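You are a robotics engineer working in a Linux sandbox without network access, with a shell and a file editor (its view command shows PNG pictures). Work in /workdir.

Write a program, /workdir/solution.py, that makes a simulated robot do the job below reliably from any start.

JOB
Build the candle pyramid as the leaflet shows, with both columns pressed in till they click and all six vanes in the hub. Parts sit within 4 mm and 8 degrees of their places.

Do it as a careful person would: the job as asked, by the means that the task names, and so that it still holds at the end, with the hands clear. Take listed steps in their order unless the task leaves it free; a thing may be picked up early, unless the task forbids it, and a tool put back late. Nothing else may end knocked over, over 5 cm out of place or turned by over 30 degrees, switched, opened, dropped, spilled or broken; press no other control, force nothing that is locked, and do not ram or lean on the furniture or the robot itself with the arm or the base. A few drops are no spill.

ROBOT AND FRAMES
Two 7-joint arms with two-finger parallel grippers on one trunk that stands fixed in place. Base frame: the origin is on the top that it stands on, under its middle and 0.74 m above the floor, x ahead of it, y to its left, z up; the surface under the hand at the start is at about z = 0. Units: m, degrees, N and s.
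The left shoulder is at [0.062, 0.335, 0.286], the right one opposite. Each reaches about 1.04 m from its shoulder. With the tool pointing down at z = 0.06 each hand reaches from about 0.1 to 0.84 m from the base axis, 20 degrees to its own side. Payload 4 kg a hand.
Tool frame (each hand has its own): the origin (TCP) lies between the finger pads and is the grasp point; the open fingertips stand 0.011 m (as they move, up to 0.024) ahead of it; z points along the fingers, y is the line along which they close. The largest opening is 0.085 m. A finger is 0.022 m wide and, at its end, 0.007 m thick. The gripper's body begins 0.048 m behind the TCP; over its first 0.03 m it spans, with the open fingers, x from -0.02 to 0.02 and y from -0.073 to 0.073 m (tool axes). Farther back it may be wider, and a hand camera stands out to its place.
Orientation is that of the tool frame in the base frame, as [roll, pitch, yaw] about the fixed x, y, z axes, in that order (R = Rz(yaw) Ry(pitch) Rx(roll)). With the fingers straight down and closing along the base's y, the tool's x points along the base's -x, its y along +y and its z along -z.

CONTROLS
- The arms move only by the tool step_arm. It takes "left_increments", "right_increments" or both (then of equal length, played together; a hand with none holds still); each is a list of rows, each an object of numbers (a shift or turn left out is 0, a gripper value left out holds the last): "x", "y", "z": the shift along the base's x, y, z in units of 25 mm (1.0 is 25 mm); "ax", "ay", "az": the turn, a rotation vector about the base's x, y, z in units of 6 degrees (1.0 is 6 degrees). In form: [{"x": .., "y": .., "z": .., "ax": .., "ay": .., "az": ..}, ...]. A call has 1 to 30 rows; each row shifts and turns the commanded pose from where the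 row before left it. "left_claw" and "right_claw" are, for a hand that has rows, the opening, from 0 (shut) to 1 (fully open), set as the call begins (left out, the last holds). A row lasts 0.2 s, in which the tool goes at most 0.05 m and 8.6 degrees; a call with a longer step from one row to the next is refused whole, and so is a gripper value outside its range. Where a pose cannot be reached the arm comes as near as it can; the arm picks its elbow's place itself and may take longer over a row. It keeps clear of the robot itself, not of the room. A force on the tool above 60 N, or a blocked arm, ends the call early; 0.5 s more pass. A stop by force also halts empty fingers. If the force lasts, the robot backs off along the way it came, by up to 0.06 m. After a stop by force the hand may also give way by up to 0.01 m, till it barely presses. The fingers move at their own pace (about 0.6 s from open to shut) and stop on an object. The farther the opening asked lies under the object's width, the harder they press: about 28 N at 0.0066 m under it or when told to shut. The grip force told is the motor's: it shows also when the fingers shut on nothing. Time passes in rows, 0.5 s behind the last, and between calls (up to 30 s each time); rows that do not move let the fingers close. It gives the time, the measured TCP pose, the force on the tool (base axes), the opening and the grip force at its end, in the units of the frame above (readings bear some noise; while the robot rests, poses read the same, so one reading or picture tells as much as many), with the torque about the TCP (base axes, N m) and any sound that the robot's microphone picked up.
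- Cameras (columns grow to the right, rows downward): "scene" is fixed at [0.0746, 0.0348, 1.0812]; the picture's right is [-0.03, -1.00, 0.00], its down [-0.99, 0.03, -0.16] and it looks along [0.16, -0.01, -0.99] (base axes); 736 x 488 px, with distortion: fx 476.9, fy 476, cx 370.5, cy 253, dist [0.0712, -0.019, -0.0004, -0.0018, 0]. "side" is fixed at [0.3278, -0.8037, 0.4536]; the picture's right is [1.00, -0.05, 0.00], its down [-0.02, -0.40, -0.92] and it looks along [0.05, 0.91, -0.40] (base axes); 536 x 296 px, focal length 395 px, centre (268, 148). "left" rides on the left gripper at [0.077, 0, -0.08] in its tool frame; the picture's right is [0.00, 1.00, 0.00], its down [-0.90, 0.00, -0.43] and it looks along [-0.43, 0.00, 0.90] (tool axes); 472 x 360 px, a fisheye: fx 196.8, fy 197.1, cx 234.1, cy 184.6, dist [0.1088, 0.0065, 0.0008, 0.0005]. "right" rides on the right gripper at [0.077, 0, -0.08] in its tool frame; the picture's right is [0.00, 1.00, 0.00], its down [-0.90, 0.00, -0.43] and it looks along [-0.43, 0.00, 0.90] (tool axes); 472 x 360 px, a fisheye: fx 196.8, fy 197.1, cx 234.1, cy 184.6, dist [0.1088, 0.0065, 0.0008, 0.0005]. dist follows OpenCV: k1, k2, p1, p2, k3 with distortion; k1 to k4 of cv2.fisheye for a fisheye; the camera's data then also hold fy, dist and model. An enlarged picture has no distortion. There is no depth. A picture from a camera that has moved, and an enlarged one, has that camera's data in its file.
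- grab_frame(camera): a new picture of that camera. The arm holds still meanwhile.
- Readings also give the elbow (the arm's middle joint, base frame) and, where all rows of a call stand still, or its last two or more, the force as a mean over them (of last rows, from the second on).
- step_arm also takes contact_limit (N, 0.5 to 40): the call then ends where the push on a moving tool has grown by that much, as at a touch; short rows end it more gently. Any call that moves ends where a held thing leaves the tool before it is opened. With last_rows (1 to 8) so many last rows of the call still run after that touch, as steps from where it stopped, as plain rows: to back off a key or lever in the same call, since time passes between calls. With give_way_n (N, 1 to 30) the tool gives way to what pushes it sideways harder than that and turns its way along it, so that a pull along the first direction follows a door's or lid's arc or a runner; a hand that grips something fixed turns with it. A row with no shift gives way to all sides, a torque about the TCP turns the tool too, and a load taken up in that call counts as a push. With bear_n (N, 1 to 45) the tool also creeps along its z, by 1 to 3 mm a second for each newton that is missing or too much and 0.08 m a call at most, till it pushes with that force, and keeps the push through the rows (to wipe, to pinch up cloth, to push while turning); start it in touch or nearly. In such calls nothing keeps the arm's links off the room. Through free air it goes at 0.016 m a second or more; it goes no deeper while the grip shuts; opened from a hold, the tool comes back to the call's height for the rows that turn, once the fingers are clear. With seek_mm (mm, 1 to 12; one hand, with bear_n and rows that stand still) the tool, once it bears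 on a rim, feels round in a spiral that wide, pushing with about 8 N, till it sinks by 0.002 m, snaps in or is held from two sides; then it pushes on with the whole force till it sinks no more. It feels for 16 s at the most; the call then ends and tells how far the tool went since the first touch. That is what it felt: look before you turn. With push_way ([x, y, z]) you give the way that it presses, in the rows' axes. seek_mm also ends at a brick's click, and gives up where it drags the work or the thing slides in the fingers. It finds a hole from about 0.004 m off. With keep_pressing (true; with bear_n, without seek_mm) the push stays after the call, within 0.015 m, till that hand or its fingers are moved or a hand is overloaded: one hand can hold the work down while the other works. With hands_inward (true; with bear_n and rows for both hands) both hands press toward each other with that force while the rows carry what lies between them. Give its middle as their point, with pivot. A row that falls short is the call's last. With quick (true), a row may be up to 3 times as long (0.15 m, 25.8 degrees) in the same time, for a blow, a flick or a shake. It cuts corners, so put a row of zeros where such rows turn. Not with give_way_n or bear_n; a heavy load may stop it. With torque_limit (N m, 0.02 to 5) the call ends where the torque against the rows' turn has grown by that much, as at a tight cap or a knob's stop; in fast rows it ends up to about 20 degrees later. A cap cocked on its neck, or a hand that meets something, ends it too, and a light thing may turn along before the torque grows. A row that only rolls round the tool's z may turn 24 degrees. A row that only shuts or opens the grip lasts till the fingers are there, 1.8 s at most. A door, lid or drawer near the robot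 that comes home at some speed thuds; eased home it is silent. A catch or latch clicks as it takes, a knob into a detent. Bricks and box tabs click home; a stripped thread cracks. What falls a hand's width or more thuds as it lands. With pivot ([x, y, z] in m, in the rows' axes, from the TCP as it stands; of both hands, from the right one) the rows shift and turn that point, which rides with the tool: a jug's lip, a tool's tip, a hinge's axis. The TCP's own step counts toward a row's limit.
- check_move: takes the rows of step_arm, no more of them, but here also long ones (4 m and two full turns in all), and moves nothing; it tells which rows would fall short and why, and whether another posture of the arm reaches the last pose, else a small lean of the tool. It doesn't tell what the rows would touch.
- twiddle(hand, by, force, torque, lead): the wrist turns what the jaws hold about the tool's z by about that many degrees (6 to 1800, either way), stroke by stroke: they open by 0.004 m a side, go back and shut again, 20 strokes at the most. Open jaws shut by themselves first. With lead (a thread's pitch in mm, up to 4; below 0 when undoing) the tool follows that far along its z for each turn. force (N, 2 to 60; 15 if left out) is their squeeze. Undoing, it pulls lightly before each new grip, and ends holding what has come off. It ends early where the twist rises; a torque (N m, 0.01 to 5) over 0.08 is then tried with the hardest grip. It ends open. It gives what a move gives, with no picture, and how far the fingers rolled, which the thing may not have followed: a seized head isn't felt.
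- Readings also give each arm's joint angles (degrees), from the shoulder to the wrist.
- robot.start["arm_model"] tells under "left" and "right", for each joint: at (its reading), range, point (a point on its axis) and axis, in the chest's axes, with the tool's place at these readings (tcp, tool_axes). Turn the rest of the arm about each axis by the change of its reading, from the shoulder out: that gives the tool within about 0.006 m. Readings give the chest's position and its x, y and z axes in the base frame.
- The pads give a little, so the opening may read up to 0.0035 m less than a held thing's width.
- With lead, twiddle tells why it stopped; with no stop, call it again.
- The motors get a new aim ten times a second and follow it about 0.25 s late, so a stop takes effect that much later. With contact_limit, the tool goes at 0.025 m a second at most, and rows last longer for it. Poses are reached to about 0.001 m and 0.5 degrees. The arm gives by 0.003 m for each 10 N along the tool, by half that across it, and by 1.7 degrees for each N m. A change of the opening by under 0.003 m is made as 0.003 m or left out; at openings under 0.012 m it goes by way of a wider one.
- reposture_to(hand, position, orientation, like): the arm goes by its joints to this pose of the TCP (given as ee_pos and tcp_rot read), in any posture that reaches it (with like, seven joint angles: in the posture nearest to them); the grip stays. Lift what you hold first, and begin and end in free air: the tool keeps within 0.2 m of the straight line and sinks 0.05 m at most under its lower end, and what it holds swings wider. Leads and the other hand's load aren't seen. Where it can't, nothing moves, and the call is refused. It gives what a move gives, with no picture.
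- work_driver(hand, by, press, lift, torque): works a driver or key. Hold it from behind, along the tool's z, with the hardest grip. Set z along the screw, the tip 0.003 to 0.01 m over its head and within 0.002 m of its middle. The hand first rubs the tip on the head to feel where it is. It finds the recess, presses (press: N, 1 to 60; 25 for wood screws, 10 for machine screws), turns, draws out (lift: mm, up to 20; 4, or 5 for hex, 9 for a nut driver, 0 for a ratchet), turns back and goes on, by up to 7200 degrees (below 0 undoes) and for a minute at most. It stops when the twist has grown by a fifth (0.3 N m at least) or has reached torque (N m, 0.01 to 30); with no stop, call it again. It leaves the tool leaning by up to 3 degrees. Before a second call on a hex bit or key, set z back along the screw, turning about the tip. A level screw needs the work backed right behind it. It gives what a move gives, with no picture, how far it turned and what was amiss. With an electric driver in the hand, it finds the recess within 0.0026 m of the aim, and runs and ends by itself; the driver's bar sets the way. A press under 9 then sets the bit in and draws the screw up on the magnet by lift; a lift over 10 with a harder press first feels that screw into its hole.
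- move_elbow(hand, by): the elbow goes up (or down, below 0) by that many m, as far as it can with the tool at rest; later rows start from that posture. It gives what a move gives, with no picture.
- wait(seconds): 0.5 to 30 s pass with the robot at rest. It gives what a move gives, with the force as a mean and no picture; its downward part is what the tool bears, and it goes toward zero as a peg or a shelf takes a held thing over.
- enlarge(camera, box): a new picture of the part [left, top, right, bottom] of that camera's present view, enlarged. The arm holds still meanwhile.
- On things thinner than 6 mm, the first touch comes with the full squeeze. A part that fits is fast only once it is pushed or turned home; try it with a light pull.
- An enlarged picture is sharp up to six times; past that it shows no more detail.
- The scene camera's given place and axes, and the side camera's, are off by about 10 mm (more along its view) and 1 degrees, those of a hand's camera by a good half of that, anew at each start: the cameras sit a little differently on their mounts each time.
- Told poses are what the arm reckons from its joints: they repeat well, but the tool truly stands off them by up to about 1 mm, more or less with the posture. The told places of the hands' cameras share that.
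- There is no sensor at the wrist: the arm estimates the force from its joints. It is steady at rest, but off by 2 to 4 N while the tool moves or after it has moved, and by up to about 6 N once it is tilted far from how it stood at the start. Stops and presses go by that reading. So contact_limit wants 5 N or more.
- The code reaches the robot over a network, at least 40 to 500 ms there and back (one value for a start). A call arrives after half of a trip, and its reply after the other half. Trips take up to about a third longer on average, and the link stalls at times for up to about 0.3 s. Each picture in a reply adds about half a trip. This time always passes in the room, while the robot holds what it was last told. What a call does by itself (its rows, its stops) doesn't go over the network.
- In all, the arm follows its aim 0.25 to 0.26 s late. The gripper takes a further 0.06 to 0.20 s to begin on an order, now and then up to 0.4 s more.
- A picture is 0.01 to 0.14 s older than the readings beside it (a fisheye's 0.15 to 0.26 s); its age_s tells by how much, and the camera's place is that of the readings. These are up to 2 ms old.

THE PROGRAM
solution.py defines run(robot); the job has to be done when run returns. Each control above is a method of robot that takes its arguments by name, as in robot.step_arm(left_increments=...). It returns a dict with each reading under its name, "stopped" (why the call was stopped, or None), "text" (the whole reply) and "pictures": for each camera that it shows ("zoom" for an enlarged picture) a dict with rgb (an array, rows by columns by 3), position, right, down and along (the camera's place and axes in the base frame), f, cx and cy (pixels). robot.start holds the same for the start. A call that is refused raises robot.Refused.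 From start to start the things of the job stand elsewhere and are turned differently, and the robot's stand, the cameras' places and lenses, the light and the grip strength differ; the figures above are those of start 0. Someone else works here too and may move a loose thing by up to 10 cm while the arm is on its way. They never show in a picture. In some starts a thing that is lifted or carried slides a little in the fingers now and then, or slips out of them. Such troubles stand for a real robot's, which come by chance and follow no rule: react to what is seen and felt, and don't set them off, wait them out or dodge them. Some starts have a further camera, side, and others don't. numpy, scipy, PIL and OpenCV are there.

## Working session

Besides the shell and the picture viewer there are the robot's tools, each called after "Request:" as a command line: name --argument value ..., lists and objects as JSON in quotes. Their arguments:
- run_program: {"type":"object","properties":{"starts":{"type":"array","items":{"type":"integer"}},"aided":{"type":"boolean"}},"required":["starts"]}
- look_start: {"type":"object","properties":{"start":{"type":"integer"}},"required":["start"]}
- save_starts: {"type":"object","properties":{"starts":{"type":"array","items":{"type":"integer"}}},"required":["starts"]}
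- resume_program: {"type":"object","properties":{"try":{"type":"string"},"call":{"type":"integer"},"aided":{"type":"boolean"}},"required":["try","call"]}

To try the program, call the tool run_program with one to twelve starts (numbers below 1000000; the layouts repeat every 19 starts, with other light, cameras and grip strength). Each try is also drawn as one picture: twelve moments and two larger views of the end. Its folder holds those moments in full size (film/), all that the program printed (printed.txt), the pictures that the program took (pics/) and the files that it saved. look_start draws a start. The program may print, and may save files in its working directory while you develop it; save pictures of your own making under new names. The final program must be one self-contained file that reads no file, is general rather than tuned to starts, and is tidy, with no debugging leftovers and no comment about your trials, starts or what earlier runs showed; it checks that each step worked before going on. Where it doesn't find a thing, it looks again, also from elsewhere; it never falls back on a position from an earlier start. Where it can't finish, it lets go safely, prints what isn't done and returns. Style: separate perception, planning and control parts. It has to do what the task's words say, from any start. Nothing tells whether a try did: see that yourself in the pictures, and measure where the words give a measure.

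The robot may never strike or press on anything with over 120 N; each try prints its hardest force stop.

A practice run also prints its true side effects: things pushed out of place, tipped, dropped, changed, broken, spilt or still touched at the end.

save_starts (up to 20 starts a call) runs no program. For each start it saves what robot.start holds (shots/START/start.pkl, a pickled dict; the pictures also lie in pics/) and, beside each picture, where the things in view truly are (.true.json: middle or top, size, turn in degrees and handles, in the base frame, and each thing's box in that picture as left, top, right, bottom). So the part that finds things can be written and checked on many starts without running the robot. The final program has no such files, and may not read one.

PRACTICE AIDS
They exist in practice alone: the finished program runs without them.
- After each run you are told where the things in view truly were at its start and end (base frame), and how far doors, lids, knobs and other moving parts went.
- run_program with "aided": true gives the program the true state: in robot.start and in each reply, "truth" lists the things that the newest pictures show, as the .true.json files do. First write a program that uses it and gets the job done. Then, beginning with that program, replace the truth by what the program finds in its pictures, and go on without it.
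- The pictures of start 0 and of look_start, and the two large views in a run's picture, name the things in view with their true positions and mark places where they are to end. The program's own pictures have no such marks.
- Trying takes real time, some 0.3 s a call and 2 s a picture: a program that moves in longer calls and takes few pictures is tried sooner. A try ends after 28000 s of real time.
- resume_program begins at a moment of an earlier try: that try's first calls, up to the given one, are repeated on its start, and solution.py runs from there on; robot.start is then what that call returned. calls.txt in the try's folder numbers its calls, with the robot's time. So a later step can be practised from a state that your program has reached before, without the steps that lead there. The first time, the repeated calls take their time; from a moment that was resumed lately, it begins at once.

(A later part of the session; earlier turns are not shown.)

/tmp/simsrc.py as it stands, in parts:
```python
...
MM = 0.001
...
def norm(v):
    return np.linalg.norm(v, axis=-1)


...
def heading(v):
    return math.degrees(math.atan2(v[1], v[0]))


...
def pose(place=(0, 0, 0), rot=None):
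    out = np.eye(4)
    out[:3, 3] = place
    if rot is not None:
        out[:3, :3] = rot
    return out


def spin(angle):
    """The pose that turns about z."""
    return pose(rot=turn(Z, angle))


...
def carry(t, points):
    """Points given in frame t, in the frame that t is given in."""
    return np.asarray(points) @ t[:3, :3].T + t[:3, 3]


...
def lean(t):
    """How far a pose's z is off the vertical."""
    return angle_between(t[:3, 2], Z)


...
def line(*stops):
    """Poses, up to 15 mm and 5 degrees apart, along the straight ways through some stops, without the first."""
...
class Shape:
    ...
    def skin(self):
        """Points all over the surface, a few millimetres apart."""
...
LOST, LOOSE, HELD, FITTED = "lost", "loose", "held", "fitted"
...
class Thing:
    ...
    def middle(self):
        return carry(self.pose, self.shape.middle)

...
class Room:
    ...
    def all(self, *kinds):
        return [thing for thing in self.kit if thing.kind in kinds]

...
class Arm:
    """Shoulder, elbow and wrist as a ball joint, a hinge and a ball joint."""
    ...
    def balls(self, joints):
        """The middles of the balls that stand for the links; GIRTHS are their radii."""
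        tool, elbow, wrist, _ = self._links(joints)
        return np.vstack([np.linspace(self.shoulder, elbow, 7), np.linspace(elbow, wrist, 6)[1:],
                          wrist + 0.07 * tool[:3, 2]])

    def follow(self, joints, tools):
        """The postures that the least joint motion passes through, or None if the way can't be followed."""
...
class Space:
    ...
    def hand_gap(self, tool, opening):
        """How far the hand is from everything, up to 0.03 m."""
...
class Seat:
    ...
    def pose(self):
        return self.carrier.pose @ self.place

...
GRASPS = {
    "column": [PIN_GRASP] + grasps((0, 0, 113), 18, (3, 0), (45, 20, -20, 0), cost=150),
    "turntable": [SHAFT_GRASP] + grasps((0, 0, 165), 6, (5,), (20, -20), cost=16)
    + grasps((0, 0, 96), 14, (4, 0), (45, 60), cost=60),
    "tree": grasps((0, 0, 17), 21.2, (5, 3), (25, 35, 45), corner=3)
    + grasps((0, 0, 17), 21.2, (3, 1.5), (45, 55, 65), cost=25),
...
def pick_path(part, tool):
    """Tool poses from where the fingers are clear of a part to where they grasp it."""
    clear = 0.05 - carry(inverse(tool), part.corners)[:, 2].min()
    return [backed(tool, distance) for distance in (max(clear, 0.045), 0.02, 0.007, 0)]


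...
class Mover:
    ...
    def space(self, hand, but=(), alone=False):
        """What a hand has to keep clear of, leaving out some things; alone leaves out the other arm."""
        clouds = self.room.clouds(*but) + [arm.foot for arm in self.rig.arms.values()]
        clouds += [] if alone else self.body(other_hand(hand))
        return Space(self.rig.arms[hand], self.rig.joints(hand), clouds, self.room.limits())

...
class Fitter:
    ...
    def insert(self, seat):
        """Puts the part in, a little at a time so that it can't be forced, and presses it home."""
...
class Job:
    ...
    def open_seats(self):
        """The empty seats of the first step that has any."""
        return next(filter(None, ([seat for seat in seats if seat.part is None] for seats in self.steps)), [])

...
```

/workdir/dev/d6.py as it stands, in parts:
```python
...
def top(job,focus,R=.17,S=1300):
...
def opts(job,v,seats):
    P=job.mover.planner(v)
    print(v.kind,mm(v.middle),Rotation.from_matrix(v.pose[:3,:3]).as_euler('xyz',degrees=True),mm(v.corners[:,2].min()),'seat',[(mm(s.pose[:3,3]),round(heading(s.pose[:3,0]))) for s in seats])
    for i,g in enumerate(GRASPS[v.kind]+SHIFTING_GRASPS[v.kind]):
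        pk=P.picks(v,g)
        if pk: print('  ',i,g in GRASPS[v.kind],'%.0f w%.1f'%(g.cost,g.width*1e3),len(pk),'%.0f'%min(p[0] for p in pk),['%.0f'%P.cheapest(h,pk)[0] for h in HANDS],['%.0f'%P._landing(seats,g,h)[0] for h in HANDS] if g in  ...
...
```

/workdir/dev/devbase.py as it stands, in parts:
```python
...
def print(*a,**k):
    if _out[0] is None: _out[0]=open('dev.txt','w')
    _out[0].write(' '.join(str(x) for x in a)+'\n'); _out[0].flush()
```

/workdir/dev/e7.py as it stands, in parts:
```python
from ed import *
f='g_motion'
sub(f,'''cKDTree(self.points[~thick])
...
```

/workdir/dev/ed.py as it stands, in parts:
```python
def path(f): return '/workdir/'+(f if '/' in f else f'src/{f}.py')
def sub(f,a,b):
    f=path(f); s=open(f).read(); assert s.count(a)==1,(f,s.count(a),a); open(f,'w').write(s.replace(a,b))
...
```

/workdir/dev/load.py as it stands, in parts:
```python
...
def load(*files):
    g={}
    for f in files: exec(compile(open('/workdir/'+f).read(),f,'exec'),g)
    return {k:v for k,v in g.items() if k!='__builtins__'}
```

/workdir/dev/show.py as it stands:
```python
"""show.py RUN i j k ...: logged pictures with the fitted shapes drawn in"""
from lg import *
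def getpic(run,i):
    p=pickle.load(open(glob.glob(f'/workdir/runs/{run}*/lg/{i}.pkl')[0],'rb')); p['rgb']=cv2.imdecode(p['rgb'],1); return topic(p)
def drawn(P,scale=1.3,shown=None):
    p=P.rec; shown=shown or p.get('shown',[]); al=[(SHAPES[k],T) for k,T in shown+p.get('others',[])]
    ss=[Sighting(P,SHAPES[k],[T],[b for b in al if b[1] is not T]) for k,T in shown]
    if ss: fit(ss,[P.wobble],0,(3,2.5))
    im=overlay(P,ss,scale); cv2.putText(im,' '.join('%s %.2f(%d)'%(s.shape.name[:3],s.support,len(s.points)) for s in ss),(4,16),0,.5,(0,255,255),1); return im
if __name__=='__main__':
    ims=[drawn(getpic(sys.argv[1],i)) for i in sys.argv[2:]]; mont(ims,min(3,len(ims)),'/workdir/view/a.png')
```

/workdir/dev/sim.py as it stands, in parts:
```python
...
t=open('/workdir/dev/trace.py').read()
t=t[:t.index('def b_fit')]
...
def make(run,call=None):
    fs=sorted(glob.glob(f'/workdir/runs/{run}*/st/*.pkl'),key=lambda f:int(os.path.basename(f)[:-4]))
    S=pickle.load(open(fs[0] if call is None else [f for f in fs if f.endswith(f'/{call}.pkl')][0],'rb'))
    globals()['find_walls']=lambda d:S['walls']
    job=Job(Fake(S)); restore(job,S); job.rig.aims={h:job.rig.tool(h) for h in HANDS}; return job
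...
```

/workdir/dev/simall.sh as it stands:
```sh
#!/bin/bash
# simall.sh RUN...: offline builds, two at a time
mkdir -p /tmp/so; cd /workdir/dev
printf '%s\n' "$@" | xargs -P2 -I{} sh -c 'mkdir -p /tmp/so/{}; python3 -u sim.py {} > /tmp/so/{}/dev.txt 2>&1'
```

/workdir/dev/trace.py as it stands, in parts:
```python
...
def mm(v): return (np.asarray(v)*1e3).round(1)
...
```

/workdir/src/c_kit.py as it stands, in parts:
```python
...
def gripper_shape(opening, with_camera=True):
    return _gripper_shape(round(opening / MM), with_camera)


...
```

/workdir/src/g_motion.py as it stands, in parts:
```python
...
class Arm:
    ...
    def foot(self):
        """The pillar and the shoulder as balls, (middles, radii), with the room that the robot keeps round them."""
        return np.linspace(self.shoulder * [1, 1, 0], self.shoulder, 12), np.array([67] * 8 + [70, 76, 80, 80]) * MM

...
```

```bash
cd /workdir; sed -n 234,250p runs/019_start46/dev.txt; cd dev; cat > /tmp/q1.py <<'E'
import sys; sys.path.insert(0,'/workdir/dev')
from d6 import *
import glob
fs=sorted(glob.glob('/workdir/runs/sim_018_start27/st/*.pkl'),key=lambda f:int(os.path.basename(f)[:-4]))
print([os.path.basename(f) for f in fs][-8:])
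job=make('sim_018_start27',316); 
job=make('sim_018_start27',338) if len(sys.argv)>1 else job
seats=job.open_seats()
print(job.rig.arms['right'].shoulder, job.room.walls)
for v in [t for t in job.room.all('knob') if t.state==LOOSE]:
    opts(job,v,seats); im=top(job,v)
cv2.imwrite('/workdir/view/a.png',im)
E
python3 /tmp/q1.py
```

```text
 meas lr sup 0.96 0.81 0.88 part [-0.4 -0.3 -3.2  0.4  1.1 -1.5] guide [ 0.  -0.   0.3 -0.   0.4  0.2] off [-0.  -0.2  0.1] 2.0 pic 135

PLAN t873 c506 knob [ 137.3 -340.     8.4] lean 0 right Seat cost 44/183 tilt 45 side -138 cpu 100
 park left True t880 c507
 confirm 0.98 [ 0.5  1.4 -0. ] 0.8 pic 137
  >> call 515 step_arm t=894 None ["right hand out of reach, approached as far as the arm can: row 4 (row 4: the arm would meet the robot's body; short by 0.004 m and 0.0 degrees)"]
 picked t894 c515 opening 17.9
  >> call 516 step_arm t=895 None ["right hand out of reach, approached as far as the arm can: row 1 (row 1: the arm would meet the robot's body; short by 0.01 m and 0.0 degrees)"]
  >> call 518 step_arm t=899 None ["right hand out of reach, approached as far as the arm can: row 1 (row 1: the arm would meet the robot's body; short by 0.01 m and 0.0 degrees)"]
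  >> call 520 step_arm t=901 None ["right hand out of reach, approached as far as the arm can: row 2 (row 2: the arm would meet the robot's body; short by 0.006 m and 0.0 degrees)"]
 LOSE knob loose [ 138.  -338.4   22.3]
Setback: the right hand didn't arrive: it fell short.
SURVEY t930 c530 lost [] ba84 ho97 ra94 tu84 hu93 ba100 co87 co87 va92 va92 va92 va90 va89 va88 ca93 ca97 ca96 ca98 tr71 tr76 to94 kn86 kn93 cpu 105

PLAN t930 c530 knob [ 119.3 -238.1    8.5] lean 0 left Seat cost 32/111 tilt 30 side 74 cpu 108
 confirm 0.95 [ 0.3 -1.   0.3] 1.2 pic 141
 picked t952 c541 opening 18.8
['382.pkl', '403.pkl', '424.pkl', '450.pkl', '473.pkl', '497.pkl', '511.pkl', '534.pkl']
[ 0.06  -0.33   0.286] [(array([1., 0., 0.]), np.float64(0.6956030231387932)), (array([0., 1., 0.]), np.float64(0.5942203043015996))]
knob [ 136.3 -340.2    8.4] [ 0.     0.    -1.681] -0.1 seat [(array([282.1, 118.6, 152.3]), 0), (array([282.1,  -9.4, 152.4]), 15)]
knob [ 164.9 -206.1    8.5] [ 0.    -0.    -0.337] -0.0 seat [(array([282.1, 118.6, 152.3]), 0), (array([282.1,  -9.4, 152.4]), 15)]
   0 True 0 w18.8 36 23 ['111', 'inf'] ['35', '37']
   1 True 10 w18.8 36 34 ['91', 'inf'] ['45', '44']
   2 True 10 w18.8 36 34 ['79', 'inf'] ['45', '45']
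   3 True 24 w18.8 33 32 ['42', '53'] ['46', '44']
   4 True 24 w18.8 33 32 ['42', '66'] ['48', '47']
   5 True 36 w18.8 8 36 ['76', '56'] ['47', '42']
   6 True 36 w18.8 29 35 ['62', '59'] ['55', '57']
   7 True 8 w18.8 36 18 ['106', 'inf'] ['30', '32']
   8 True 18 w18.8 36 24 ['81', 'inf'] ['35', '34']
   9 True 18 w18.8 36 24 ['69', 'inf'] ['34', '36']
   10 True 32 w18.8 33 25 ['35', '45'] ['36', '34']
   11 True 32 w18.8 33 25 ['35', '59'] ['39', '37']
   12 True 44 w18.8 8 29 ['69', '49'] ['38', '34']
   13 True 44 w18.8 29 28 ['55', '52'] ['46', '49']
   44 False 72 w18.8 36 18 ['106', 'inf'] 
   45 False 122 w18.8 34 18 ['106', 'inf'] 
   46 False 122 w18.8 36 18 ['105', 'inf'] 
   47 False 117 w18.8 36 18 ['107', 'inf'] 
   48 False 117 w18.8 36 18 ['103', 'inf'] 
   49 False 48 w18.8 33 28 ['38', '49'] 
   53 False 93 w18.8 33 19 ['29', '40'] 
   84 False 80 w18.8 36 16 ['103', 'inf'] 
   85 False 130 w18.8 34 16 ['103', 'inf'] 
   86 False 130 w18.8 36 16 ['103', 'inf'] 
   87 False 125 w18.8 36 16 ['104', 'inf'] 
   88 False 125 w18.8 36 16 ['100', 'inf'] 
   89 False 56 w18.8 33 22 ['32', '43'] 
   92 False 101 w18.8 31 39 ['49', '58'] 
   93 False 101 w18.8 33 16 ['26', '37'] 
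```

```bash
cd /workdir; cat src/c_kit.py | sed -n 1,146p | grep -n "gripper" ; grep -n "def gripper_blocks" -A28 src/*.py | cut -d- -f3- | head -60; grep -n "mast\|MAST" src/*.py; sed -n 505,522p runs/019_start46/calls.txt | cut -c1-260
```

```text
4:# Shapes of the kit and of the gripper, in millimetres. A part's z is its axis in the pyramid.
113:def gripper_blocks(opening):
130:def _gripper_shape(millimetres, with_camera):
132:    for x0, x1, y0, y1, z0, z1, rounding in gripper_blocks(millimetres * MM)[:None if with_camera else -1] / MM:
137:    return Shape("gripper", solids, spacing=5 * MM)
140:def gripper_shape(opening, with_camera=True):
141:    return _gripper_shape(round(opening / MM), with_camera)
src/c_kit.py:113:def gripper_blocks(opening):
    """The hand as rows of (x from, x to, y from, y to, z from, z to, rounding), mirrored in y; the camera is last."""
    half, tip = opening / 2 / MM, fingertip(opening) / MM
    return np.array([(-8, 8, half, half + 7, tip - 38, tip, 0),
                     (-11, 11, half, half + 7, tip - 38, tip - 3.2, 0),
                     (-7, 7, half, half + 13.5, tip - 38, tip - 6, 0),
                     (-20, 20, half, half + 33, tip - 55, tip - 37, 0),
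                     (-20, 20, min(half, 10), 62 + 0.3 * half, -100, tip - 53, 0),
                     (-22, 22, 0, 45, -100, -48, 0),
                     (0, 0, 0, 0, -132, -90, 40),
                     (0, 0, 0, 0, -260, -132, 47),
                     (-55, -30, 0, 18, -123, -83, 0),
                     (30, 81, 0, 46, -173, -131, 0),
                     (30, 99, 0, 22, -125, -80, 0)]) * MM


@functools.lru_cache(maxsize=None)
def _gripper_shape(millimetres, with_camera):
    solids = []
    for x0, x1, y0, y1, z0, z1, rounding in gripper_blocks(millimetres * MM)[:None if with_camera else -1] / MM:
        if rounding:
            solids.append(turned([(rounding, z0), (rounding, z1)], "dark", sides=12))
        else:
            solids += [block((x0, x1), (side * y0, side * y1), (z0, z1)) for side in (1, -1)]
    return Shape("gripper", solids, spacing=5 * MM)


def gripper_shape(opening, with_camera=True):
    return _gripper_shape(round(opening / MM), with_camera)
src/c_kit.py:94:MAST = Shape("mast", [turned([(50, 0), (50, 54), (36, 89)], "dark", sides=16), block((-110, 73), (-26, 26), (89, 107)),
src/e_room.py:70:    """The walls, the camera's mast, the things of the kit, and the clutter that is none of these."""
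src/e_room.py:131:        return [(MAST.skin, 0.014), (self.clutter, self.CLUTTER_RADIUS),
src/i_control.py:144:        return [(gripper_shape(self.opening(hand), False), self.tool(hand)), (MAST, np.eye(4)),
src/k_scout.py:70:        feet = [(MAST, np.eye(4)), *((PILLAR, pose(arm.shoulder * [1, 1, 0])) for arm in rig.arms.values())]
505 873.0 s enlarge
506 873.1 s enlarge
507 880.1 s step_arm
508 885.3 s step_arm
509 886.3 s step_arm
510 886.3 s enlarge
511 887.4 s step_arm
512 890.1 s step_arm
513 891.7 s step_arm
514 892.9 s step_arm
515 894.2 s step_arm
516 895.3 s step_arm
517 896.0 s step_arm
518 898.8 s step_arm
519 900.2 s step_arm
520 901.2 s step_arm
521 905.0 s step_arm
522 917.2 s reposture_to
```

```bash
cd /workdir; cat src/e_room.py src/i_control.py
```

```text
# ======================================================================================================================
# Perception 2: the room and what is known to stand in it
# ======================================================================================================================

def walls_round(points):
    """The back wall and the left wall as (normal, offset), from points of the mat: they stand where it ends."""
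    flat = points - points.mean(0)
    yaw = min(np.arange(-20, 20.1, 0.25), key=lambda a: np.ptp(flat @ turn(Z, a)[:, 0]) + (flat @ turn(Z, a)[:, 1]).max())
    return [(normal, (points @ normal).max()) for normal in turn(Z, yaw).T[:2]]


def find_walls(data):
    """The walls, from the green of the mat in a picture of the scene camera; None if there is too little of it."""
    rgb = cv2.GaussianBlur(data["rgb"], (0, 0), 1.2).astype(float) + 4
    green = (rgb[..., 1] > 1.08 * rgb[..., 0]) & (rgb[..., 1] > 1.03 * rgb[..., 2])
    green = ndimage.binary_opening(green, iterations=3)
    labels, _ = ndimage.label(green)
    pixels = np.argwhere(green & (np.bincount(labels.ravel())[labels] > 600))[::3, ::-1].astype(float)
    if len(pixels) < 2000:
        return None
    matrix = np.array([[data["f"], 0, data["cx"]], [0, data.get("fy", data["f"]), data["cy"]], [0, 0, 1]])
    flat = cv2.undistortPoints(pixels[:, None], matrix, np.array(data.get("dist", np.zeros(5)), float))[:, 0]
    rays = np.column_stack([flat, np.ones(len(flat))]) @ np.array([data["right"], data["down"], data["along"]])
    return walls_round(data["position"] - rays * data["position"][2] / rays[:, 2:])


LOST, LOOSE, HELD, FITTED = "lost", "loose", "held", "fitted"


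@dataclass(eq=False)
class Thing:
    """Something of the kit, where it was last seen. A fitted part moves with its carrier.

    Misses count the close looks that didn't bear it out, unreached the tries that didn't get it into the fingers.
    """

    kind: str
    pose: np.ndarray = None
    score: float = 0.0
    state: str = LOST
    seat: "Seat" = None
    misses: int = 0
    unreached: int = 0

    @property
    def carrier(self):
        return self.seat and self.seat.carrier

    @property
    def lineage(self):
        """The thing and all that carries it, from the bottom up."""
        return [*self.carrier.lineage, self] if self.seat else [self]

    @property
    def shape(self):
        return SHAPES[self.kind]

    @property
    def middle(self):
        return carry(self.pose, self.shape.middle)

    @property
    def corners(self):
        return carry(self.pose, self.shape.corners)


class Room:
    """The walls, the camera's mast, the things of the kit, and the clutter that is none of these."""

    WALL_MARGIN, CLUTTER_RADIUS = 0.01, 0.002

    def __init__(self, walls):
        self.walls, self.kit = walls, [Thing(kind) for kind, count in KIT.items() for _ in range(count)]
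        x, y = (grid.ravel() for grid in np.meshgrid(np.arange(0, 0.75, 0.015), np.arange(0, 1.5, 0.015)))
        self.clutter = self.spot(x, y, np.clip(0.37 - x, 0.195, 0.28))

    def spot(self, from_back, from_left, height=0.0):
        """The place at some distances from the two walls."""
        (back, to_back), (left, to_left) = self.walls
        return sum(np.multiply.outer(length, way) for length, way in
                   ((to_back - from_back, back), (to_left - from_left, left), (height, Z)))

    @property
    def things(self):
        """All that is known to stand somewhere."""
        return [thing for thing in self.kit if thing.lineage[0].state == LOOSE]

    @property
    def lost(self):
        return [thing for thing in self.kit if thing.state == LOST]

    def all(self, *kinds):
        return [thing for thing in self.kit if thing.kind in kinds]

    def move(self, thing, where):
        for rider in self.kit:
            if rider.carrier is thing:
                self.move(rider, where @ inverse(thing.pose) @ rider.pose)
        thing.pose = where

    def enter(self, found):
        """Takes a thing that was found for the nearest lost one of its kind."""
        lost = [thing for thing in self.lost if thing.kind == found.kind]
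        thing = min(lost, key=lambda t: math.inf if t.pose is None else norm(t.middle - found.middle))
        if thing.kind == "base" and thing.pose is not None and thing.pose[:3, 0] @ found.pose[:3, 0] < 0:
            found.pose = found.pose @ spin(180)
        self.move(thing, found.pose)
        thing.state, thing.score = LOOSE, found.score
        self._sweep(thing)
        return thing

    def lose(self, thing):
        """Takes a thing for lost, and frees its seat and those on it."""
        if thing.seat:
            for rider in [rider for rider in self.kit if rider.carrier is thing]:
                self.lose(rider)
            thing.seat.part = None
        thing.state, thing.seat = LOST, None

    def _sweep(self, thing):
        """Forgets the clutter that a thing had been taken for."""
        near = cKDTree(carry(thing.pose, thing.shape.skin)[:, :2]).query(self.clutter[:, :2], distance_upper_bound=0.012)[0]
        self.clutter = self.clutter[np.isinf(near) | (self.clutter[:, 2] > thing.corners[:, 2].max() + 0.03)]

    def blockers(self, *but):
        return [(thing.shape, thing.pose) for thing in self.things if thing not in but]

    def clouds(self, *but):
        return [(MAST.skin, 0.014), (self.clutter, self.CLUTTER_RADIUS),
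                *((carry(thing.pose, thing.shape.skin), 0.0) for thing in self.things if thing not in but)]

    def limits(self):
        return [(normal, offset - self.WALL_MARGIN) for normal, offset in self.walls]


# ======================================================================================================================
# Control 1: the robot's calls
# ======================================================================================================================

class Setback(Exception):
    """A step didn't work out; it may be tried anew."""


class Rig:
    """The two arms and their cameras. An aim is the pose that an arm was last told to keep."""

    def __init__(self, robot):
        start = robot.start
        self.robot, self.readings = robot, dict(start)
        self.arms = {hand: Arm(start["arm_model"][hand], np.array(start["chest position"])) for hand in HANDS}
        self.lenses = {hand: inverse(MOUNT) for hand in HANDS}
        self.offsets = {hand: np.zeros(3) for hand in HANDS}
        self.aims = {hand: self.tool(hand) for hand in HANDS}
        self.clicks = 0

    def call(self, name, **arguments):
        try:
            reply = getattr(self.robot, name)(**arguments)
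        except self.robot.Refused as refusal:
            raise Setback(f"{name} was refused: {refusal}") from refusal
        self.readings.update(reply)
        self.clicks += bool(re.search("heard:.*(snap|click)", reply["text"]))
        return reply

    def tool(self, hand):
        rot = Rotation.from_euler("xyz", self.readings[hand + "_tcp_rot"], degrees=True).as_matrix()
        return pose(self.readings[hand + "_ee_pos"] + self.offsets[hand], rot)

    def joints(self, hand):
        return np.array(self.readings[hand + "_joint angles"], float)

    def opening(self, hand):
        return float(np.clip(self.readings[hand + "_opening"], 0, WIDEST))

    def force(self, hand):
        return np.array(self.readings[hand + "_wrist_force"])

    def camera(self, hand, tool=None):
        return (self.tool(hand) if tool is None else tool) @ inverse(self.lenses[hand])

    @staticmethod
    def _rows(start, end, step):
        """Rows for a straight move that begins and ends gently; step is the longest shift of a row."""
        shift, twist = end[:3, 3] - start[:3, 3], rotation_vector(end[:3, :3] @ start[:3, :3].T)
        length = max(norm(shift) / step, norm(twist) / min(8.0, 2 + 180 * step))
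        if length < 1e-3:
            return []
        for count in itertools.count(1):
            shares = np.minimum(np.minimum(np.arange(count) + 1, count - np.arange(count)) / 2.5, 1)
            if shares.sum() >= length:
                whole = np.concatenate([shift / 0.025, twist / 6])
                return [dict(zip(("x", "y", "z", "ax", "ay", "az"), (share * whole).tolist()))
                        for share in shares / shares.sum()]

    def _play(self, hand, stops, step, **options):
        poses = [self.aims[hand], *stops]
        rows = [row for a, b in zip(poses, poses[1:]) for row in self._rows(a, b, step)] + [{}]
        for first in range(0, len(rows), 30):
            stopped = self.call("step_arm", **{hand + "_increments": rows[first:first + 30]}, **options)["stopped"]
            if stopped:
                self.aims[hand] = self.tool(hand)
                return stopped
        self.aims[hand] = poses[-1]
        return None

    def _off(self, hand, goal, distance, angle):
        miss = difference(goal, self.tool(hand))
        return norm(miss[:3]) > distance or math.degrees(norm(miss[3:])) > angle

    def glide(self, hand, stops, step=0.04, opening=None, **options):
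        """Moves in straight lines through some tool poses; gives the reason if the move was stopped.

        The arm scatters round its aim, so a single reading mends the aim only in part.
        """
        if opening is not None:
            options[hand + "_claw"] = float(np.clip(opening / WIDEST, 0, 1))
        stopped = self._play(hand, stops, step, **options)
        if stops:
            share = 1.0 if self._off(hand, self.aims[hand], 1.5 * MM, 1.0) else 0.35
            self.aims[hand] = between(self.aims[hand], self.tool(hand), share)
        return stopped

    def settle(self, hand, goal, step=0.012, within=MM):
        """Goes to a pose nearby, again and again till it is hit well enough."""
        for _ in range(3):
            stopped = self.glide(hand, [goal], step)
            if stopped:
                raise Setback(f"the {hand} hand was stopped: {stopped}")
            if not self._off(hand, goal, within, 1.0):
                return
        if self._off(hand, goal, within + 0.002, 3.0):
            raise Setback(f"the {hand} hand fell short")

    def press(self, hand, *goals):
        """Aims at poses that the tool may not reach, which makes the arm push, and lets off where the tool got to."""
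        self._play(hand, goals, 0.0012)
        lag = (self.tool(hand)[2, 3] - self.aims[hand][2, 3]) * Z
        if lag[2] > 0.6 * MM:
            self._play(hand, [shifted(self.aims[hand], lag)], 0.003)

    def set_fingers(self, hand, opening):
        self.glide(hand, [], opening=opening)
        return self.opening(hand)

    def take_route(self, hand, steps, step=0.04):
        """Follows the steps of a route and checks that the tool got there; where it is stopped, it goes back a little."""
        for straight, group in itertools.groupby(steps, lambda s: s.ndim == 2):
            for stops in [list(group)] if straight else group:
                if straight:
                    trail = [self.tool(hand), *line(self.tool(hand), *stops)]
                    stopped = self.glide(hand, stops, step)
                else:
                    trail = [self.arms[hand].tool(joints) for joints in np.linspace(self.joints(hand), stops, 40)]
                    stopped = self._reposture(hand, trail[-1], stops)
                if stopped:
                    reached = np.argmin([norm(difference(tool, self.tool(hand)) * np.repeat([1, 0.2], 3)) for tool in trail])
                    self.glide(hand, [trail[max(0, reached - 6)]], 0.02)
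                if stopped or self._off(hand, trail[-1], 0.006, 3.0):
                    raise Setback(f"the {hand} hand didn't arrive: {stopped or 'it fell short'}")

    def _reposture(self, hand, goal, joints):
        angles = Rotation.from_matrix(goal[:3, :3]).as_euler("xyz", degrees=True)
        reply = self.call("reposture_to", hand=hand, position=goal[:3, 3].tolist(), orientation=angles.tolist(),
                          like=joints.tolist())
        self.aims[hand] = self.tool(hand)
        return reply["stopped"]

    def picture(self, hand, box, shift=0.25, twist=0.04):
        """An enlarged picture; its camera may be off by about that shift in mm and that twist."""
        data = self.call("enlarge", camera=hand, box=[int(round(side)) for side in box])["pictures"]["zoom"]
        chain = [Unknown(np.eye(4), shift, twist), self.lenses[hand], inverse(self.tool(hand))]
        return Picture(data, chain, hand, self.cover(hand))

    def cover(self, hand):
        """The parts of the robot that may stand in the view of a hand's camera, as (shape, pose)."""
        other = other_hand(hand)
        return [(gripper_shape(self.opening(hand), False), self.tool(hand)), (MAST, np.eye(4)),
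                (gripper_shape(self.opening(other)), self.tool(other)),
                *((BALL, pose(at)) for at in self.arms[other].balls(self.joints(other))),
                *((PILLAR, pose(arm.shoulder * [1, 1, 0])) for arm in self.arms.values())]

    def picture_of(self, hand, points, margin, **doubt):
        """An enlarged picture that shows some points with a margin round them."""
        seen = carry(inverse(self.camera(hand)), points)
        pixels = fisheye_pixels(seen)
        pad = margin * FISHEYE["focal"][0] / norm(seen).min()
        middle = np.clip((pixels.min(0) + pixels.max(0)) / 2, 60, FISHEYE["size"] - 50)
        half = np.clip((pixels.max(0) - pixels.min(0)) / 2 + pad, 36, 125)
        half = np.maximum(half, 0.75 * half.max())
        low, high = np.maximum(middle - half, [30, 0]), np.minimum(middle + half, FISHEYE["size"] - [30, 0])
        return self.picture(hand, [*low, *high], **doubt)
```

```bash
cd /workdir/dev; grep -n "PILLAR =" -A2 ../src/c_kit.py; cat > /tmp/q2.py <<'E'
import sys; sys.path.insert(0,'/workdir/dev')
from sim import *
p=pickle.load(open('/workdir/runs/019_start46/lg/137.pkl','rb'))
job=make('019_start46',506); arm=job.rig.arms['right']
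T=p['T']['right']; q=p['q']['right']; print(q, mm(T[:3,3]), T[:3,:3])
k=[t for t in job.room.all('knob') if t.state==LOOSE][0]
d=(k.middle-T[:3,3])@T[:3,2]
for back in (d,20e-3,7e-3,4e-3,0,-5e-3):
    G=T@pose((d-back)*Z); qq=arm.follow(q,line(T,G))[-1]
    sk=carry(G,gripper_shape(.033).skin); r=norm(sk[:,:2]-arm.shoulder[:2]); i=r.argmin()
    B=arm.balls(qq)
    print(round(back*1e3),qq.round(),'nearest',mm(r[i]),mm(gripper_shape(.033).skin[i]),'balls',(norm(B[:,:2]-arm.shoulder[:2])*1e3-Arm.GIRTHS*1e3).round()[7:], B[-1].round(3))
    for lo,hi in ((-20,30),(-50,-20),(-100,-50),(-300,-100)):
        z=gripper_shape(.033).skin[:,2]*1e3; m=(z>lo)&(z<=hi); print('    ',lo,hi,mm(r[m].min()))
E
python3 /tmp/q2.py; grep -h "robot's body" ../runs/0*/dev.txt | wc -l;  grep -l "robot's body" ../runs/0*/dev.txt; python3 - <<'E'
import pickle
s=pickle.load(open('/workdir/shots/0/start.pkl','rb')); print(s['arm_model']['right']['point'][:2])
E
```

```text
93:PILLAR = Shape("pillar", [turned([(53, 0), (53, 290)], "white", sides=12)], spacing=0.05)
94-MAST = Shape("mast", [turned([(50, 0), (50, 54), (36, 89)], "dark", sides=16), block((-110, 73), (-26, 26), (89, 107)),
95-                      Solid(np.vstack([ring(17, 8) + [x, 0, z] for x, z in ((-3, 107), (-125, 600))]) * MM, "dark")],
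[  57.4   49.    36.6  132.   -15.    51.6 -144.2] [ 170.1 -310.5   56.9] [[-0.525 -0.669 -0.526]
 [-0.472  0.743 -0.474]
 [ 0.708  0.    -0.706]]
65 [  57.   50.   36.  131.  -16.   51. -144.] nearest 81.1 [ 8.  23.5 23.3] balls [257. 264. 265. 263. 258. 221.] [ 0.296 -0.197  0.226]
     -20 30 81.1
     -50 -20 95.8
     -100 -50 89.8
     -300 -100 104.0
20 [  54.   55.   32.  136.  -20.   41. -141.] nearest 54.1 [ 8.  23.5 23.3] balls [271. 267. 257. 243. 226. 190.] [ 0.272 -0.219  0.194]
     -20 30 54.1
     -50 -20 63.9
     -100 -50 62.0
     -300 -100 75.0
7 [  52.   57.   30.  138.  -21.   37. -140.] nearest 46.6 [ 7.  30.  17.3] balls [275. 268. 255. 238. 217. 181.] [ 0.265 -0.225  0.185]
     -20 30 46.6
     -50 -20 54.8
     -100 -50 54.9
     -300 -100 67.3
4 [  52.   58.   30.  138.  -22.   36. -140.] nearest 45.0 [ 7.  30.  17.3] balls [276. 268. 255. 237. 215. 179.] [ 0.264 -0.226  0.183]
     -20 30 45.0
     -50 -20 52.7
     -100 -50 53.4
     -300 -100 65.6
0 [  52.   58.   29.  138.  -22.   35. -139.] nearest 42.9 [ 7.  30.  17.3] balls [277. 269. 254. 235. 212. 176.] [ 0.262 -0.228  0.18 ]
     -20 30 42.9
     -50 -20 49.9
     -100 -50 51.4
     -300 -100 63.3
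-5 [  51.   59.   29.  139.  -23.   34. -139.] nearest 40.4 [ 7.  30.  17.3] balls [279. 269. 253. 233. 209. 173.] [ 0.259 -0.23   0.176]
     -20 30 40.4
     -50 -20 46.4
     -100 -50 49.0
     -300 -100 60.6
4
../runs/019_start46/dev.txt
[[0.06, -0.33, -0.1283], [0.0648, -0.3275, 0.0]]
```

```bash
cd /workdir/dev; cat > /tmp/q3.py <<'E'
import sys; sys.path.insert(0,'/workdir/dev')
from d6 import *
job=make('sim_018_start27',316); seats=job.open_seats()
k=[t for t in job.room.all('knob') if t.middle[1]<-.3][0]
sp=job.mover.space('left',(k,),True)
for g in GRASPS['knob']:
    res=[]
    for a in range(0,360,15):
        T=k.pose@spin(a)@g.tool
        res.append((min(sp.hand_gap(t,.0268) for t in pick_path(k,T)),a,T))
    gap,a,T=max(res,key=lambda e:e[0])
    sk=carry(T,gripper_shape(.0268).skin); D=norm(sk[:,None]-sp.points[None,norm(sp.points-k.middle)<.25])-sp.radii[norm(sp.points-k.middle)<.25]
    i,j=np.unravel_index(D.argmin(),D.shape)
    print(g.cost,'tilt %.0f side %.0f'%(180-lean(T),heading(T[:3,0])),mm(gap),mm(gripper_shape(.0268).skin[i]),mm(sp.points[norm(sp.points-k.middle)<.25][j]),sp.radii[norm(sp.points-k.middle)<.25][j])
cv2.imwrite('/workdir/view/a.png',top(job,k))
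E
python3 /tmp/q3.py
```

```text
0.0 tilt 0 side -2 -50.2 [ -55.    -8.3 -103.8] [  60.2 -329.8  129.9] 0.067
9.600000000000001 tilt 12 side -2 -21.9 [-55.   -6.8 -83. ] [  60.2 -329.8  129.9] 0.067
9.600000000000001 tilt 12 side -152 -51.1 [  81.   46. -138.] [  60.2 -329.8  181.8] 0.067
24.0 tilt 30 side -2 -3.4 [-11.  -13.5  20.6] [  60.2 -329.8   26. ] 0.067
24.0 tilt 30 side 118 -25.8 [ 99.  -22.  -87.5] [  60.2 -329.8  155.8] 0.067
36.0 tilt 45 side -2 -2.0 [-11.  -13.5  20.6] [  60.2 -329.8   26. ] 0.067
36.0 tilt 45 side 178 -2.0 [11.  13.5 20.6] [  60.2 -329.8   26. ] 0.067
7.969207439660004 tilt 0 side -17 -50.2 [ -55.    11.8 -101.7] [  60.2 -329.8  129.9] 0.067
17.569207439660005 tilt 12 side -2 -21.9 [-55.   -6.8 -83. ] [  60.2 -329.8  129.9] 0.067
17.569207439660005 tilt 12 side -152 -51.1 [  81.   46. -138.] [  60.2 -329.8  181.8] 0.067
31.969207439660003 tilt 30 side -2 -2.9 [-11.  -13.5  20.6] [  60.2 -329.8   26. ] 0.067
31.969207439660003 tilt 30 side 118 -25.8 [ 99.  -22.  -87.5] [  60.2 -329.8  155.8] 0.067
43.96920743966 tilt 45 side -2 -2.0 [  12.2   26.1 -132. ] [ 249.4 -369.5  110. ] 0.002
43.96920743966 tilt 45 side 163 -2.0 [-27.6 -27.1 -97.5] [ 224.4 -394.5   75. ] 0.002
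```

```bash
cd /workdir/dev; cat ed.py; python3 - <<'E'
from ed import *
sub('g_motion','np.array([67] * 8 + [70, 76, 80, 80]) * MM','np.array([59, 59] + [67] * 6 + [70, 76, 80, 80]) * MM')
E
time timeout 570 ./simall.sh 018_start27 018_start30 018_start31; python3 sm.py /tmp/so/018_start27;python3 sm.py /tmp/so/018_start30; python3 sm.py /tmp/so/018_start31; grep PLAN /tmp/so/018_start27/dev.txt | grep knob
```

```text
def path(f): return '/workdir/'+(f if '/' in f else f'src/{f}.py')
def sub(f,a,b):
    f=path(f); s=open(f).read(); assert s.count(a)==1,(f,s.count(a),a); open(f,'w').write(s.replace(a,b))
def cut(f,a,b,new):
    """replace from the start of a up to (not including) b"""
    f=path(f); s=open(f).read(); i=s.index(a); j=s.index(b,i) if b else len(s); open(f,'w').write(s[:i]+new+s[j:])
018_start27: colR colR turR toaR !turL treL !turL treR canR canR canR canR barL knoL >knoL knoL hubL vanR vanL vanR vanL vanL >vanL vanL 
   The pyramid is built. 
   END t 1173 cpu 80
018_start30: colR colR turR treL !turL treR !turL toaL canR canR canR canR barL knoL knoR hubL vanL >vanL vanR vanL vanL >vanR vanL 
   [c506 no vane could be taken.] 
   [c506 no vane could be taken.] 
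   [c506 no vane could be taken.] 
   Not fitted: 1 vane 
   END t 1178 cpu 252
018_start31: colL colL turL toaL !turL treL !turL treL canR canR canL canR barL knoL knoR hubL vanL vanR vanL vanL >vanL vanL >vanL vanL 
   The pyramid is built. 
   END t 1216 cpu 95
PLAN t662 c316 knob [ 164.9 -206.1    8.5] lean 0 left Seat cost 32/102 tilt 30 side 75 cpu 33
PLAN t718 c337 knob [ 136.3 -340.2    8.4] lean 0 left Spot cost 56/282 tilt 30 side 13 cpu 44
PLAN t751 c350 knob [340.  400.    8.5] lean 0 left Seat cost 8/89 tilt 0 side -19 cpu 46
real	4m13.865s
user	7m6.053s
sys	0m0.707s
```

```bash
cd /workdir/dev; grep "PLAN.*vane" /tmp/so/018_start30/dev.txt; ls -t ../runs/sim_018_start30/st | head -8; cat > /tmp/q1.py <<'E'
import sys; sys.path.insert(0,'/workdir/dev')
from d6 import *
job=make('sim_018_start30',506)
seats=job.open_seats()
print(job.rig.arms['right'].shoulder, job.room.walls)
for v in [t for t in job.room.all('vane') if t.state==LOOSE]:
    opts(job,v,seats); im=top(job,v)
cv2.imwrite('/workdir/view/a.png',im)
E
python3 /tmp/q1.py
```

```text
PLAN t835 c384 vane [220.1 188.1   6.7] lean 31 left Seat cost 18/140 tilt 21 side 148 cpu 40
PLAN t880 c406 vane [352.7 208.    7. ] lean 38 left Spot cost 40/224 tilt 23 side -28 cpu 61
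PLAN t916 c421 vane [420.   20.    7.2] lean 35 right Seat cost 10/95 tilt 28 side -0 cpu 62
PLAN t965 c444 vane [449.8 213.7   7.2] lean 31 left Seat cost 18/200 tilt 20 side 68 cpu 64
PLAN t1020 c469 vane [466.5 442.3   7. ] lean 38 left Seat cost 10/116 tilt 17 side 124 cpu 67
PLAN t1064 c490 vane [ 46.3 215.1   7.6] lean 38 right Spot cost 50/160 tilt 33 side -73 cpu 86
PLAN t1102 c506 vane [400.  160.    7.2] lean 35 left Seat cost 10/119 tilt 22 side 90 cpu 89
530.pkl
506.pkl
490.pkl
469.pkl
444.pkl
421.pkl
406.pkl
384.pkl
[ 0.06  -0.33   0.286] [(array([1., 0., 0.]), np.float64(0.6821351651775862)), (array([0., 1., 0.]), np.float64(0.5947702984684424))]
vane [400.  160.    7.2] [-34.   9. -90.] -0.0 seat [(array([261.5,  48.9, 199.7]), 16), (array([231.2,  56.2, 199.7]), 136)]
   0 True 0 w7.9 8 47 ['69', '101'] ['59', '72']
   1 True 8 w7.9 8 44 ['65', '127'] ['inf', 'inf']
   2 True 8 w7.9 8 52 ['74', '81'] ['50', '79']
   3 True 6 w7.9 8 44 ['66', '99'] ['50', '63']
   4 True 14 w7.9 8 42 ['63', '126'] ['66', '64']
   5 True 14 w7.9 8 49 ['71', '78'] ['43', '72']
   6 True 10 w7.9 8 43 ['65', '97'] ['44', '57']
   7 True 18 w7.9 8 40 ['62', '125'] ['55', '53']
   8 True 18 w7.9 8 46 ['69', '76'] ['38', '68']
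   9 True 30 w7.9 8 47 ['52', '95'] ['69', '68']
   10 True 38 w7.9 8 52 ['57', '73'] ['59', '65']
   11 True 38 w7.9 8 44 ['48', '123'] ['inf', 'inf']
   12 True 36 w7.9 8 44 ['49', '92'] ['60', '58']
   13 True 44 w7.9 8 49 ['54', '70'] ['52', '58']
   14 True 44 w7.9 8 42 ['46', '122'] ['75', '68']
   15 True 40 w7.9 8 43 ['48', '91'] ['54', '53']
   16 True 48 w7.9 8 46 ['51', '67'] ['48', '54']
   17 True 48 w7.9 8 40 ['45', '121'] ['63', '57']
   18 False 0 w7.9 8 48 ['70', '103'] 
   19 False 20 w7.9 9 51 ['70', '187'] 
   20 False 20 w7.9 7 61 ['85', '78'] 
   21 False 36 w7.9 8 63 ['78', 'inf'] 
   22 False 36 w7.9 4 79 ['166', '109'] 
   23 False 10 w7.9 8 44 ['65', '98'] 
   24 False 30 w7.9 9 46 ['65', '187'] 
   25 False 30 w7.9 7 56 ['80', '73'] 
   26 False 46 w7.9 9 58 ['73', 'inf'] 
   27 False 46 w7.9 5 77 ['161', '101'] 
   28 False 30 w7.9 8 48 ['53', '96'] 
   29 False 50 w7.9 7 61 ['68', '63'] 
   30 False 50 w7.9 9 51 ['54', '185'] 
   32 False 66 w7.9 8 63 ['67', 'inf'] 
   33 False 40 w7.9 8 44 ['48', '91'] 
   34 False 60 w7.9 7 56 ['63', '58'] 
   35 False 60 w7.9 9 46 ['49', '185'] 
   37 False 76 w7.9 9 58 ['62', 'inf'] 
   39 False 20 w9.4 2 106 ['inf', '220'] 
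   44 False 30 w9.4 3 89 ['inf', '204'] 
   50 False 50 w9.4 2 109 ['inf', '240'] 
   55 False 60 w9.4 4 93 ['inf', '224'] 
vane [303.4 357.1  21.6] [-0.712  5.098 85.718] 10.9 seat [(array([261.5,  48.9, 199.7]), 16), (array([231.2,  56.2, 199.7]), 136)]
```

View /workdir/view/a.png

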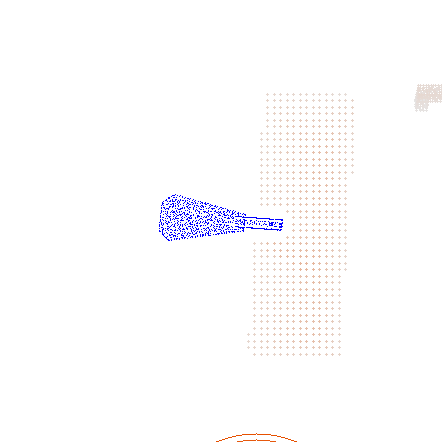

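```bash
cd /workdir/dev; cat d8.py; python3 d8.py 018_start30 303 357 15 2>&1 | tail -3; grep "PLAN.*vane" ../runs/019_start49/dev.txt; cat > /tmp/q1.py <<'E'
import sys; sys.path.insert(0,'/workdir/dev')
from d6 import *
job=make('sim_018_start30',506)
v=[t for t in job.room.all('vane') if t.state==LOOSE][-1]
c=job.room.clutter; n=c[norm(c[:,:2]-v.middle[:2])<.06]; print(np.unique((n[:,2]*1e3).round(),return_counts=True)); print(v.score, mm(v.pose[:3,3]))
E
python3 /tmp/q1.py
```

```text
"""d8.py RUN x y z [first]: crops of logged pictures that show a point"""
from show import *
run=sys.argv[1]; pt=np.array([float(v) for v in sys.argv[2:5]]); first=int(sys.argv[5]) if len(sys.argv)>5 else 0; R=float(sys.argv[6]) if len(sys.argv)>6 else .09
ims=[]
for i in range(first,first+200):
    try: P=getpic(run,i)
    except IndexError: break
    c=carry(through(P.chain),pt)
    if c[2]<=0: continue
    u=P.project(pt); r=int(R*P.focal/c[2]); im=P.rec['rgb']
    if 30<u[0]<im.shape[1]-30 and 30<u[1]<im.shape[0]-30:
        im=cv2.resize(cv2.getRectSubPix(im[...,::-1].copy(),(2*r,2*r),(float(u[0]),float(u[1]))),(360,360)); cv2.putText(im,str(i),(4,16),0,.5,(0,255,255),1); ims.append(im)
    if len(ims)==4: break
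cv2.imwrite('/workdir/view/a.png',np.hstack(ims))
    return _nx.concatenate(arrs, 1, dtype=dtype, casting=casting)
           ~~~~~~~~~~~~~~~^^^^^^^^^^^^^^^^^^^^^^^^^^^^^^^^^^^^^^^
ValueError: need at least one array to concatenate
PLAN t1234 c637 vane [220.5 187.4   6.9] lean 30 left Seat cost 18/108 tilt 30 side 145 cpu 118
PLAN t1284 c666 vane [352.9 207.4   7.5] lean 39 left Seat cost 10/133 tilt 25 side 152 cpu 122
PLAN t1314 c676 vane [352.8 207.1   7.2] lean 40 left Seat cost 6/161 tilt 19 side 152 cpu 125
PLAN t1360 c704 vane [ 46.6 214.8   7.5] lean 38 right Seat cost 48/226 tilt 19 side -72 cpu 128
PLAN t1418 c735 vane [449.8 212.5   6.8] lean 31 left Seat cost 18/216 tilt 20 side 68 cpu 133
PLAN t1475 c766 vane [467.6 441.2   7.1] lean 38 left Seat cost 10/128 tilt 18 side 124 cpu 137
PLAN t1562 c812 vane [303.8 356.6  20.6] lean 5 right Seat cost 18/235 tilt 5 side -95 cpu 143
(array([ 5., 10., 15., 20., 25., 30., 35., 40., 45., 50., 55., 60., 65., 70.], dtype=float32), array([28, 28, 28, 28, 28, 30, 28, 24, 18, 13, 11,  9,  7,  4]))
0.6945612683058833 [300.7 314.9  23.7]
```

View /workdir/view/a.png

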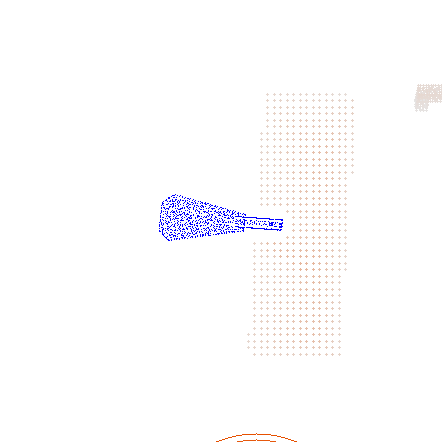

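```bash
cd /workdir/dev; python3 d8.py 019_start49 .303 .335 .02 0 .12 2>&1 | tail -3; grep -A12 "PLAN t1562" ../runs/019_start49/dev.txt; grep -A4 "PLAN t1284" ../runs/019_start49/dev.txt
```

```text
PLAN t1562 c812 vane [303.8 356.6  20.6] lean 5 right Seat cost 18/235 tilt 5 side -95 cpu 143
 park left True t1567 c813
 confirm 0.83 [-0.8  0.3  0.1] 0.5 pic 213
 picked t1586 c823 opening 8.1
 meas r sup 0.80 0.82 0.83 part [-0.3  0.1  0.8 -0.5  1.6 -0.1] guide [-0.   0.5 -0.4  0.   1.  -0.7] off [-3.4 -0.2 83.1] 1.1 pic 214
 watch True t1608 c829 side 81 (own -164) elev 26 dist 0.29 cpu 0.6
 meas rl sup 0.73 0.82 0.82 part [-0.1  0.  -0.8 -0.1 -2.3  0.6] guide [ 0.2  0.2  0.2 -0.  -1.   0.6] off [-1.3  0.2 22.7] 0.9 pic 215
 meas rl sup 0.74 0.87 0.87 part [ 0.1  0.1 -0.   0.  -0.2  0.2] guide [-0.4 -0.3  0.2 -0.  -0.4 -0.6] off [-0.2  0.2 15.1] 0.8 pic 217
  press t1616 c837 asked -5.6 got [ 0.1  0.1 -5.1] F [-0.1  0.2  1.6]
 entered t1616 c837 off [-0.2  0.3  9.3]
  press t1618 c838 asked -4.5 got [ 0.2  0.  -4.4] F [-0.8  0.5  1. ]
  press t1620 c839 asked -4.1 got [ 0.2 -0.1 -3.8] F [0.1 0.7 1.7]
  press t1623 c841 asked -4.3 got [-0.6 -0.1 -2. ] F [ 0.4 -0.4  2. ]
PLAN t1284 c666 vane [352.9 207.4   7.5] lean 39 left Seat cost 10/133 tilt 25 side 152 cpu 122
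 confirm 0.61 [0. 0. 0.] 0.0 pic 173
 LOSE vane loose [352.9 207.4   7.5]
Setback: the vane isn't where it was.
SURVEY t1314 c676 lost [] ba72 ho97 ra91 tu83 hu68 ba99 co88 co87 va93 va91 va89 va86 va72 va78 ca98 ca93 ca95 ca96 tr61 tr64 to88 kn93 kn96 cpu 124
```

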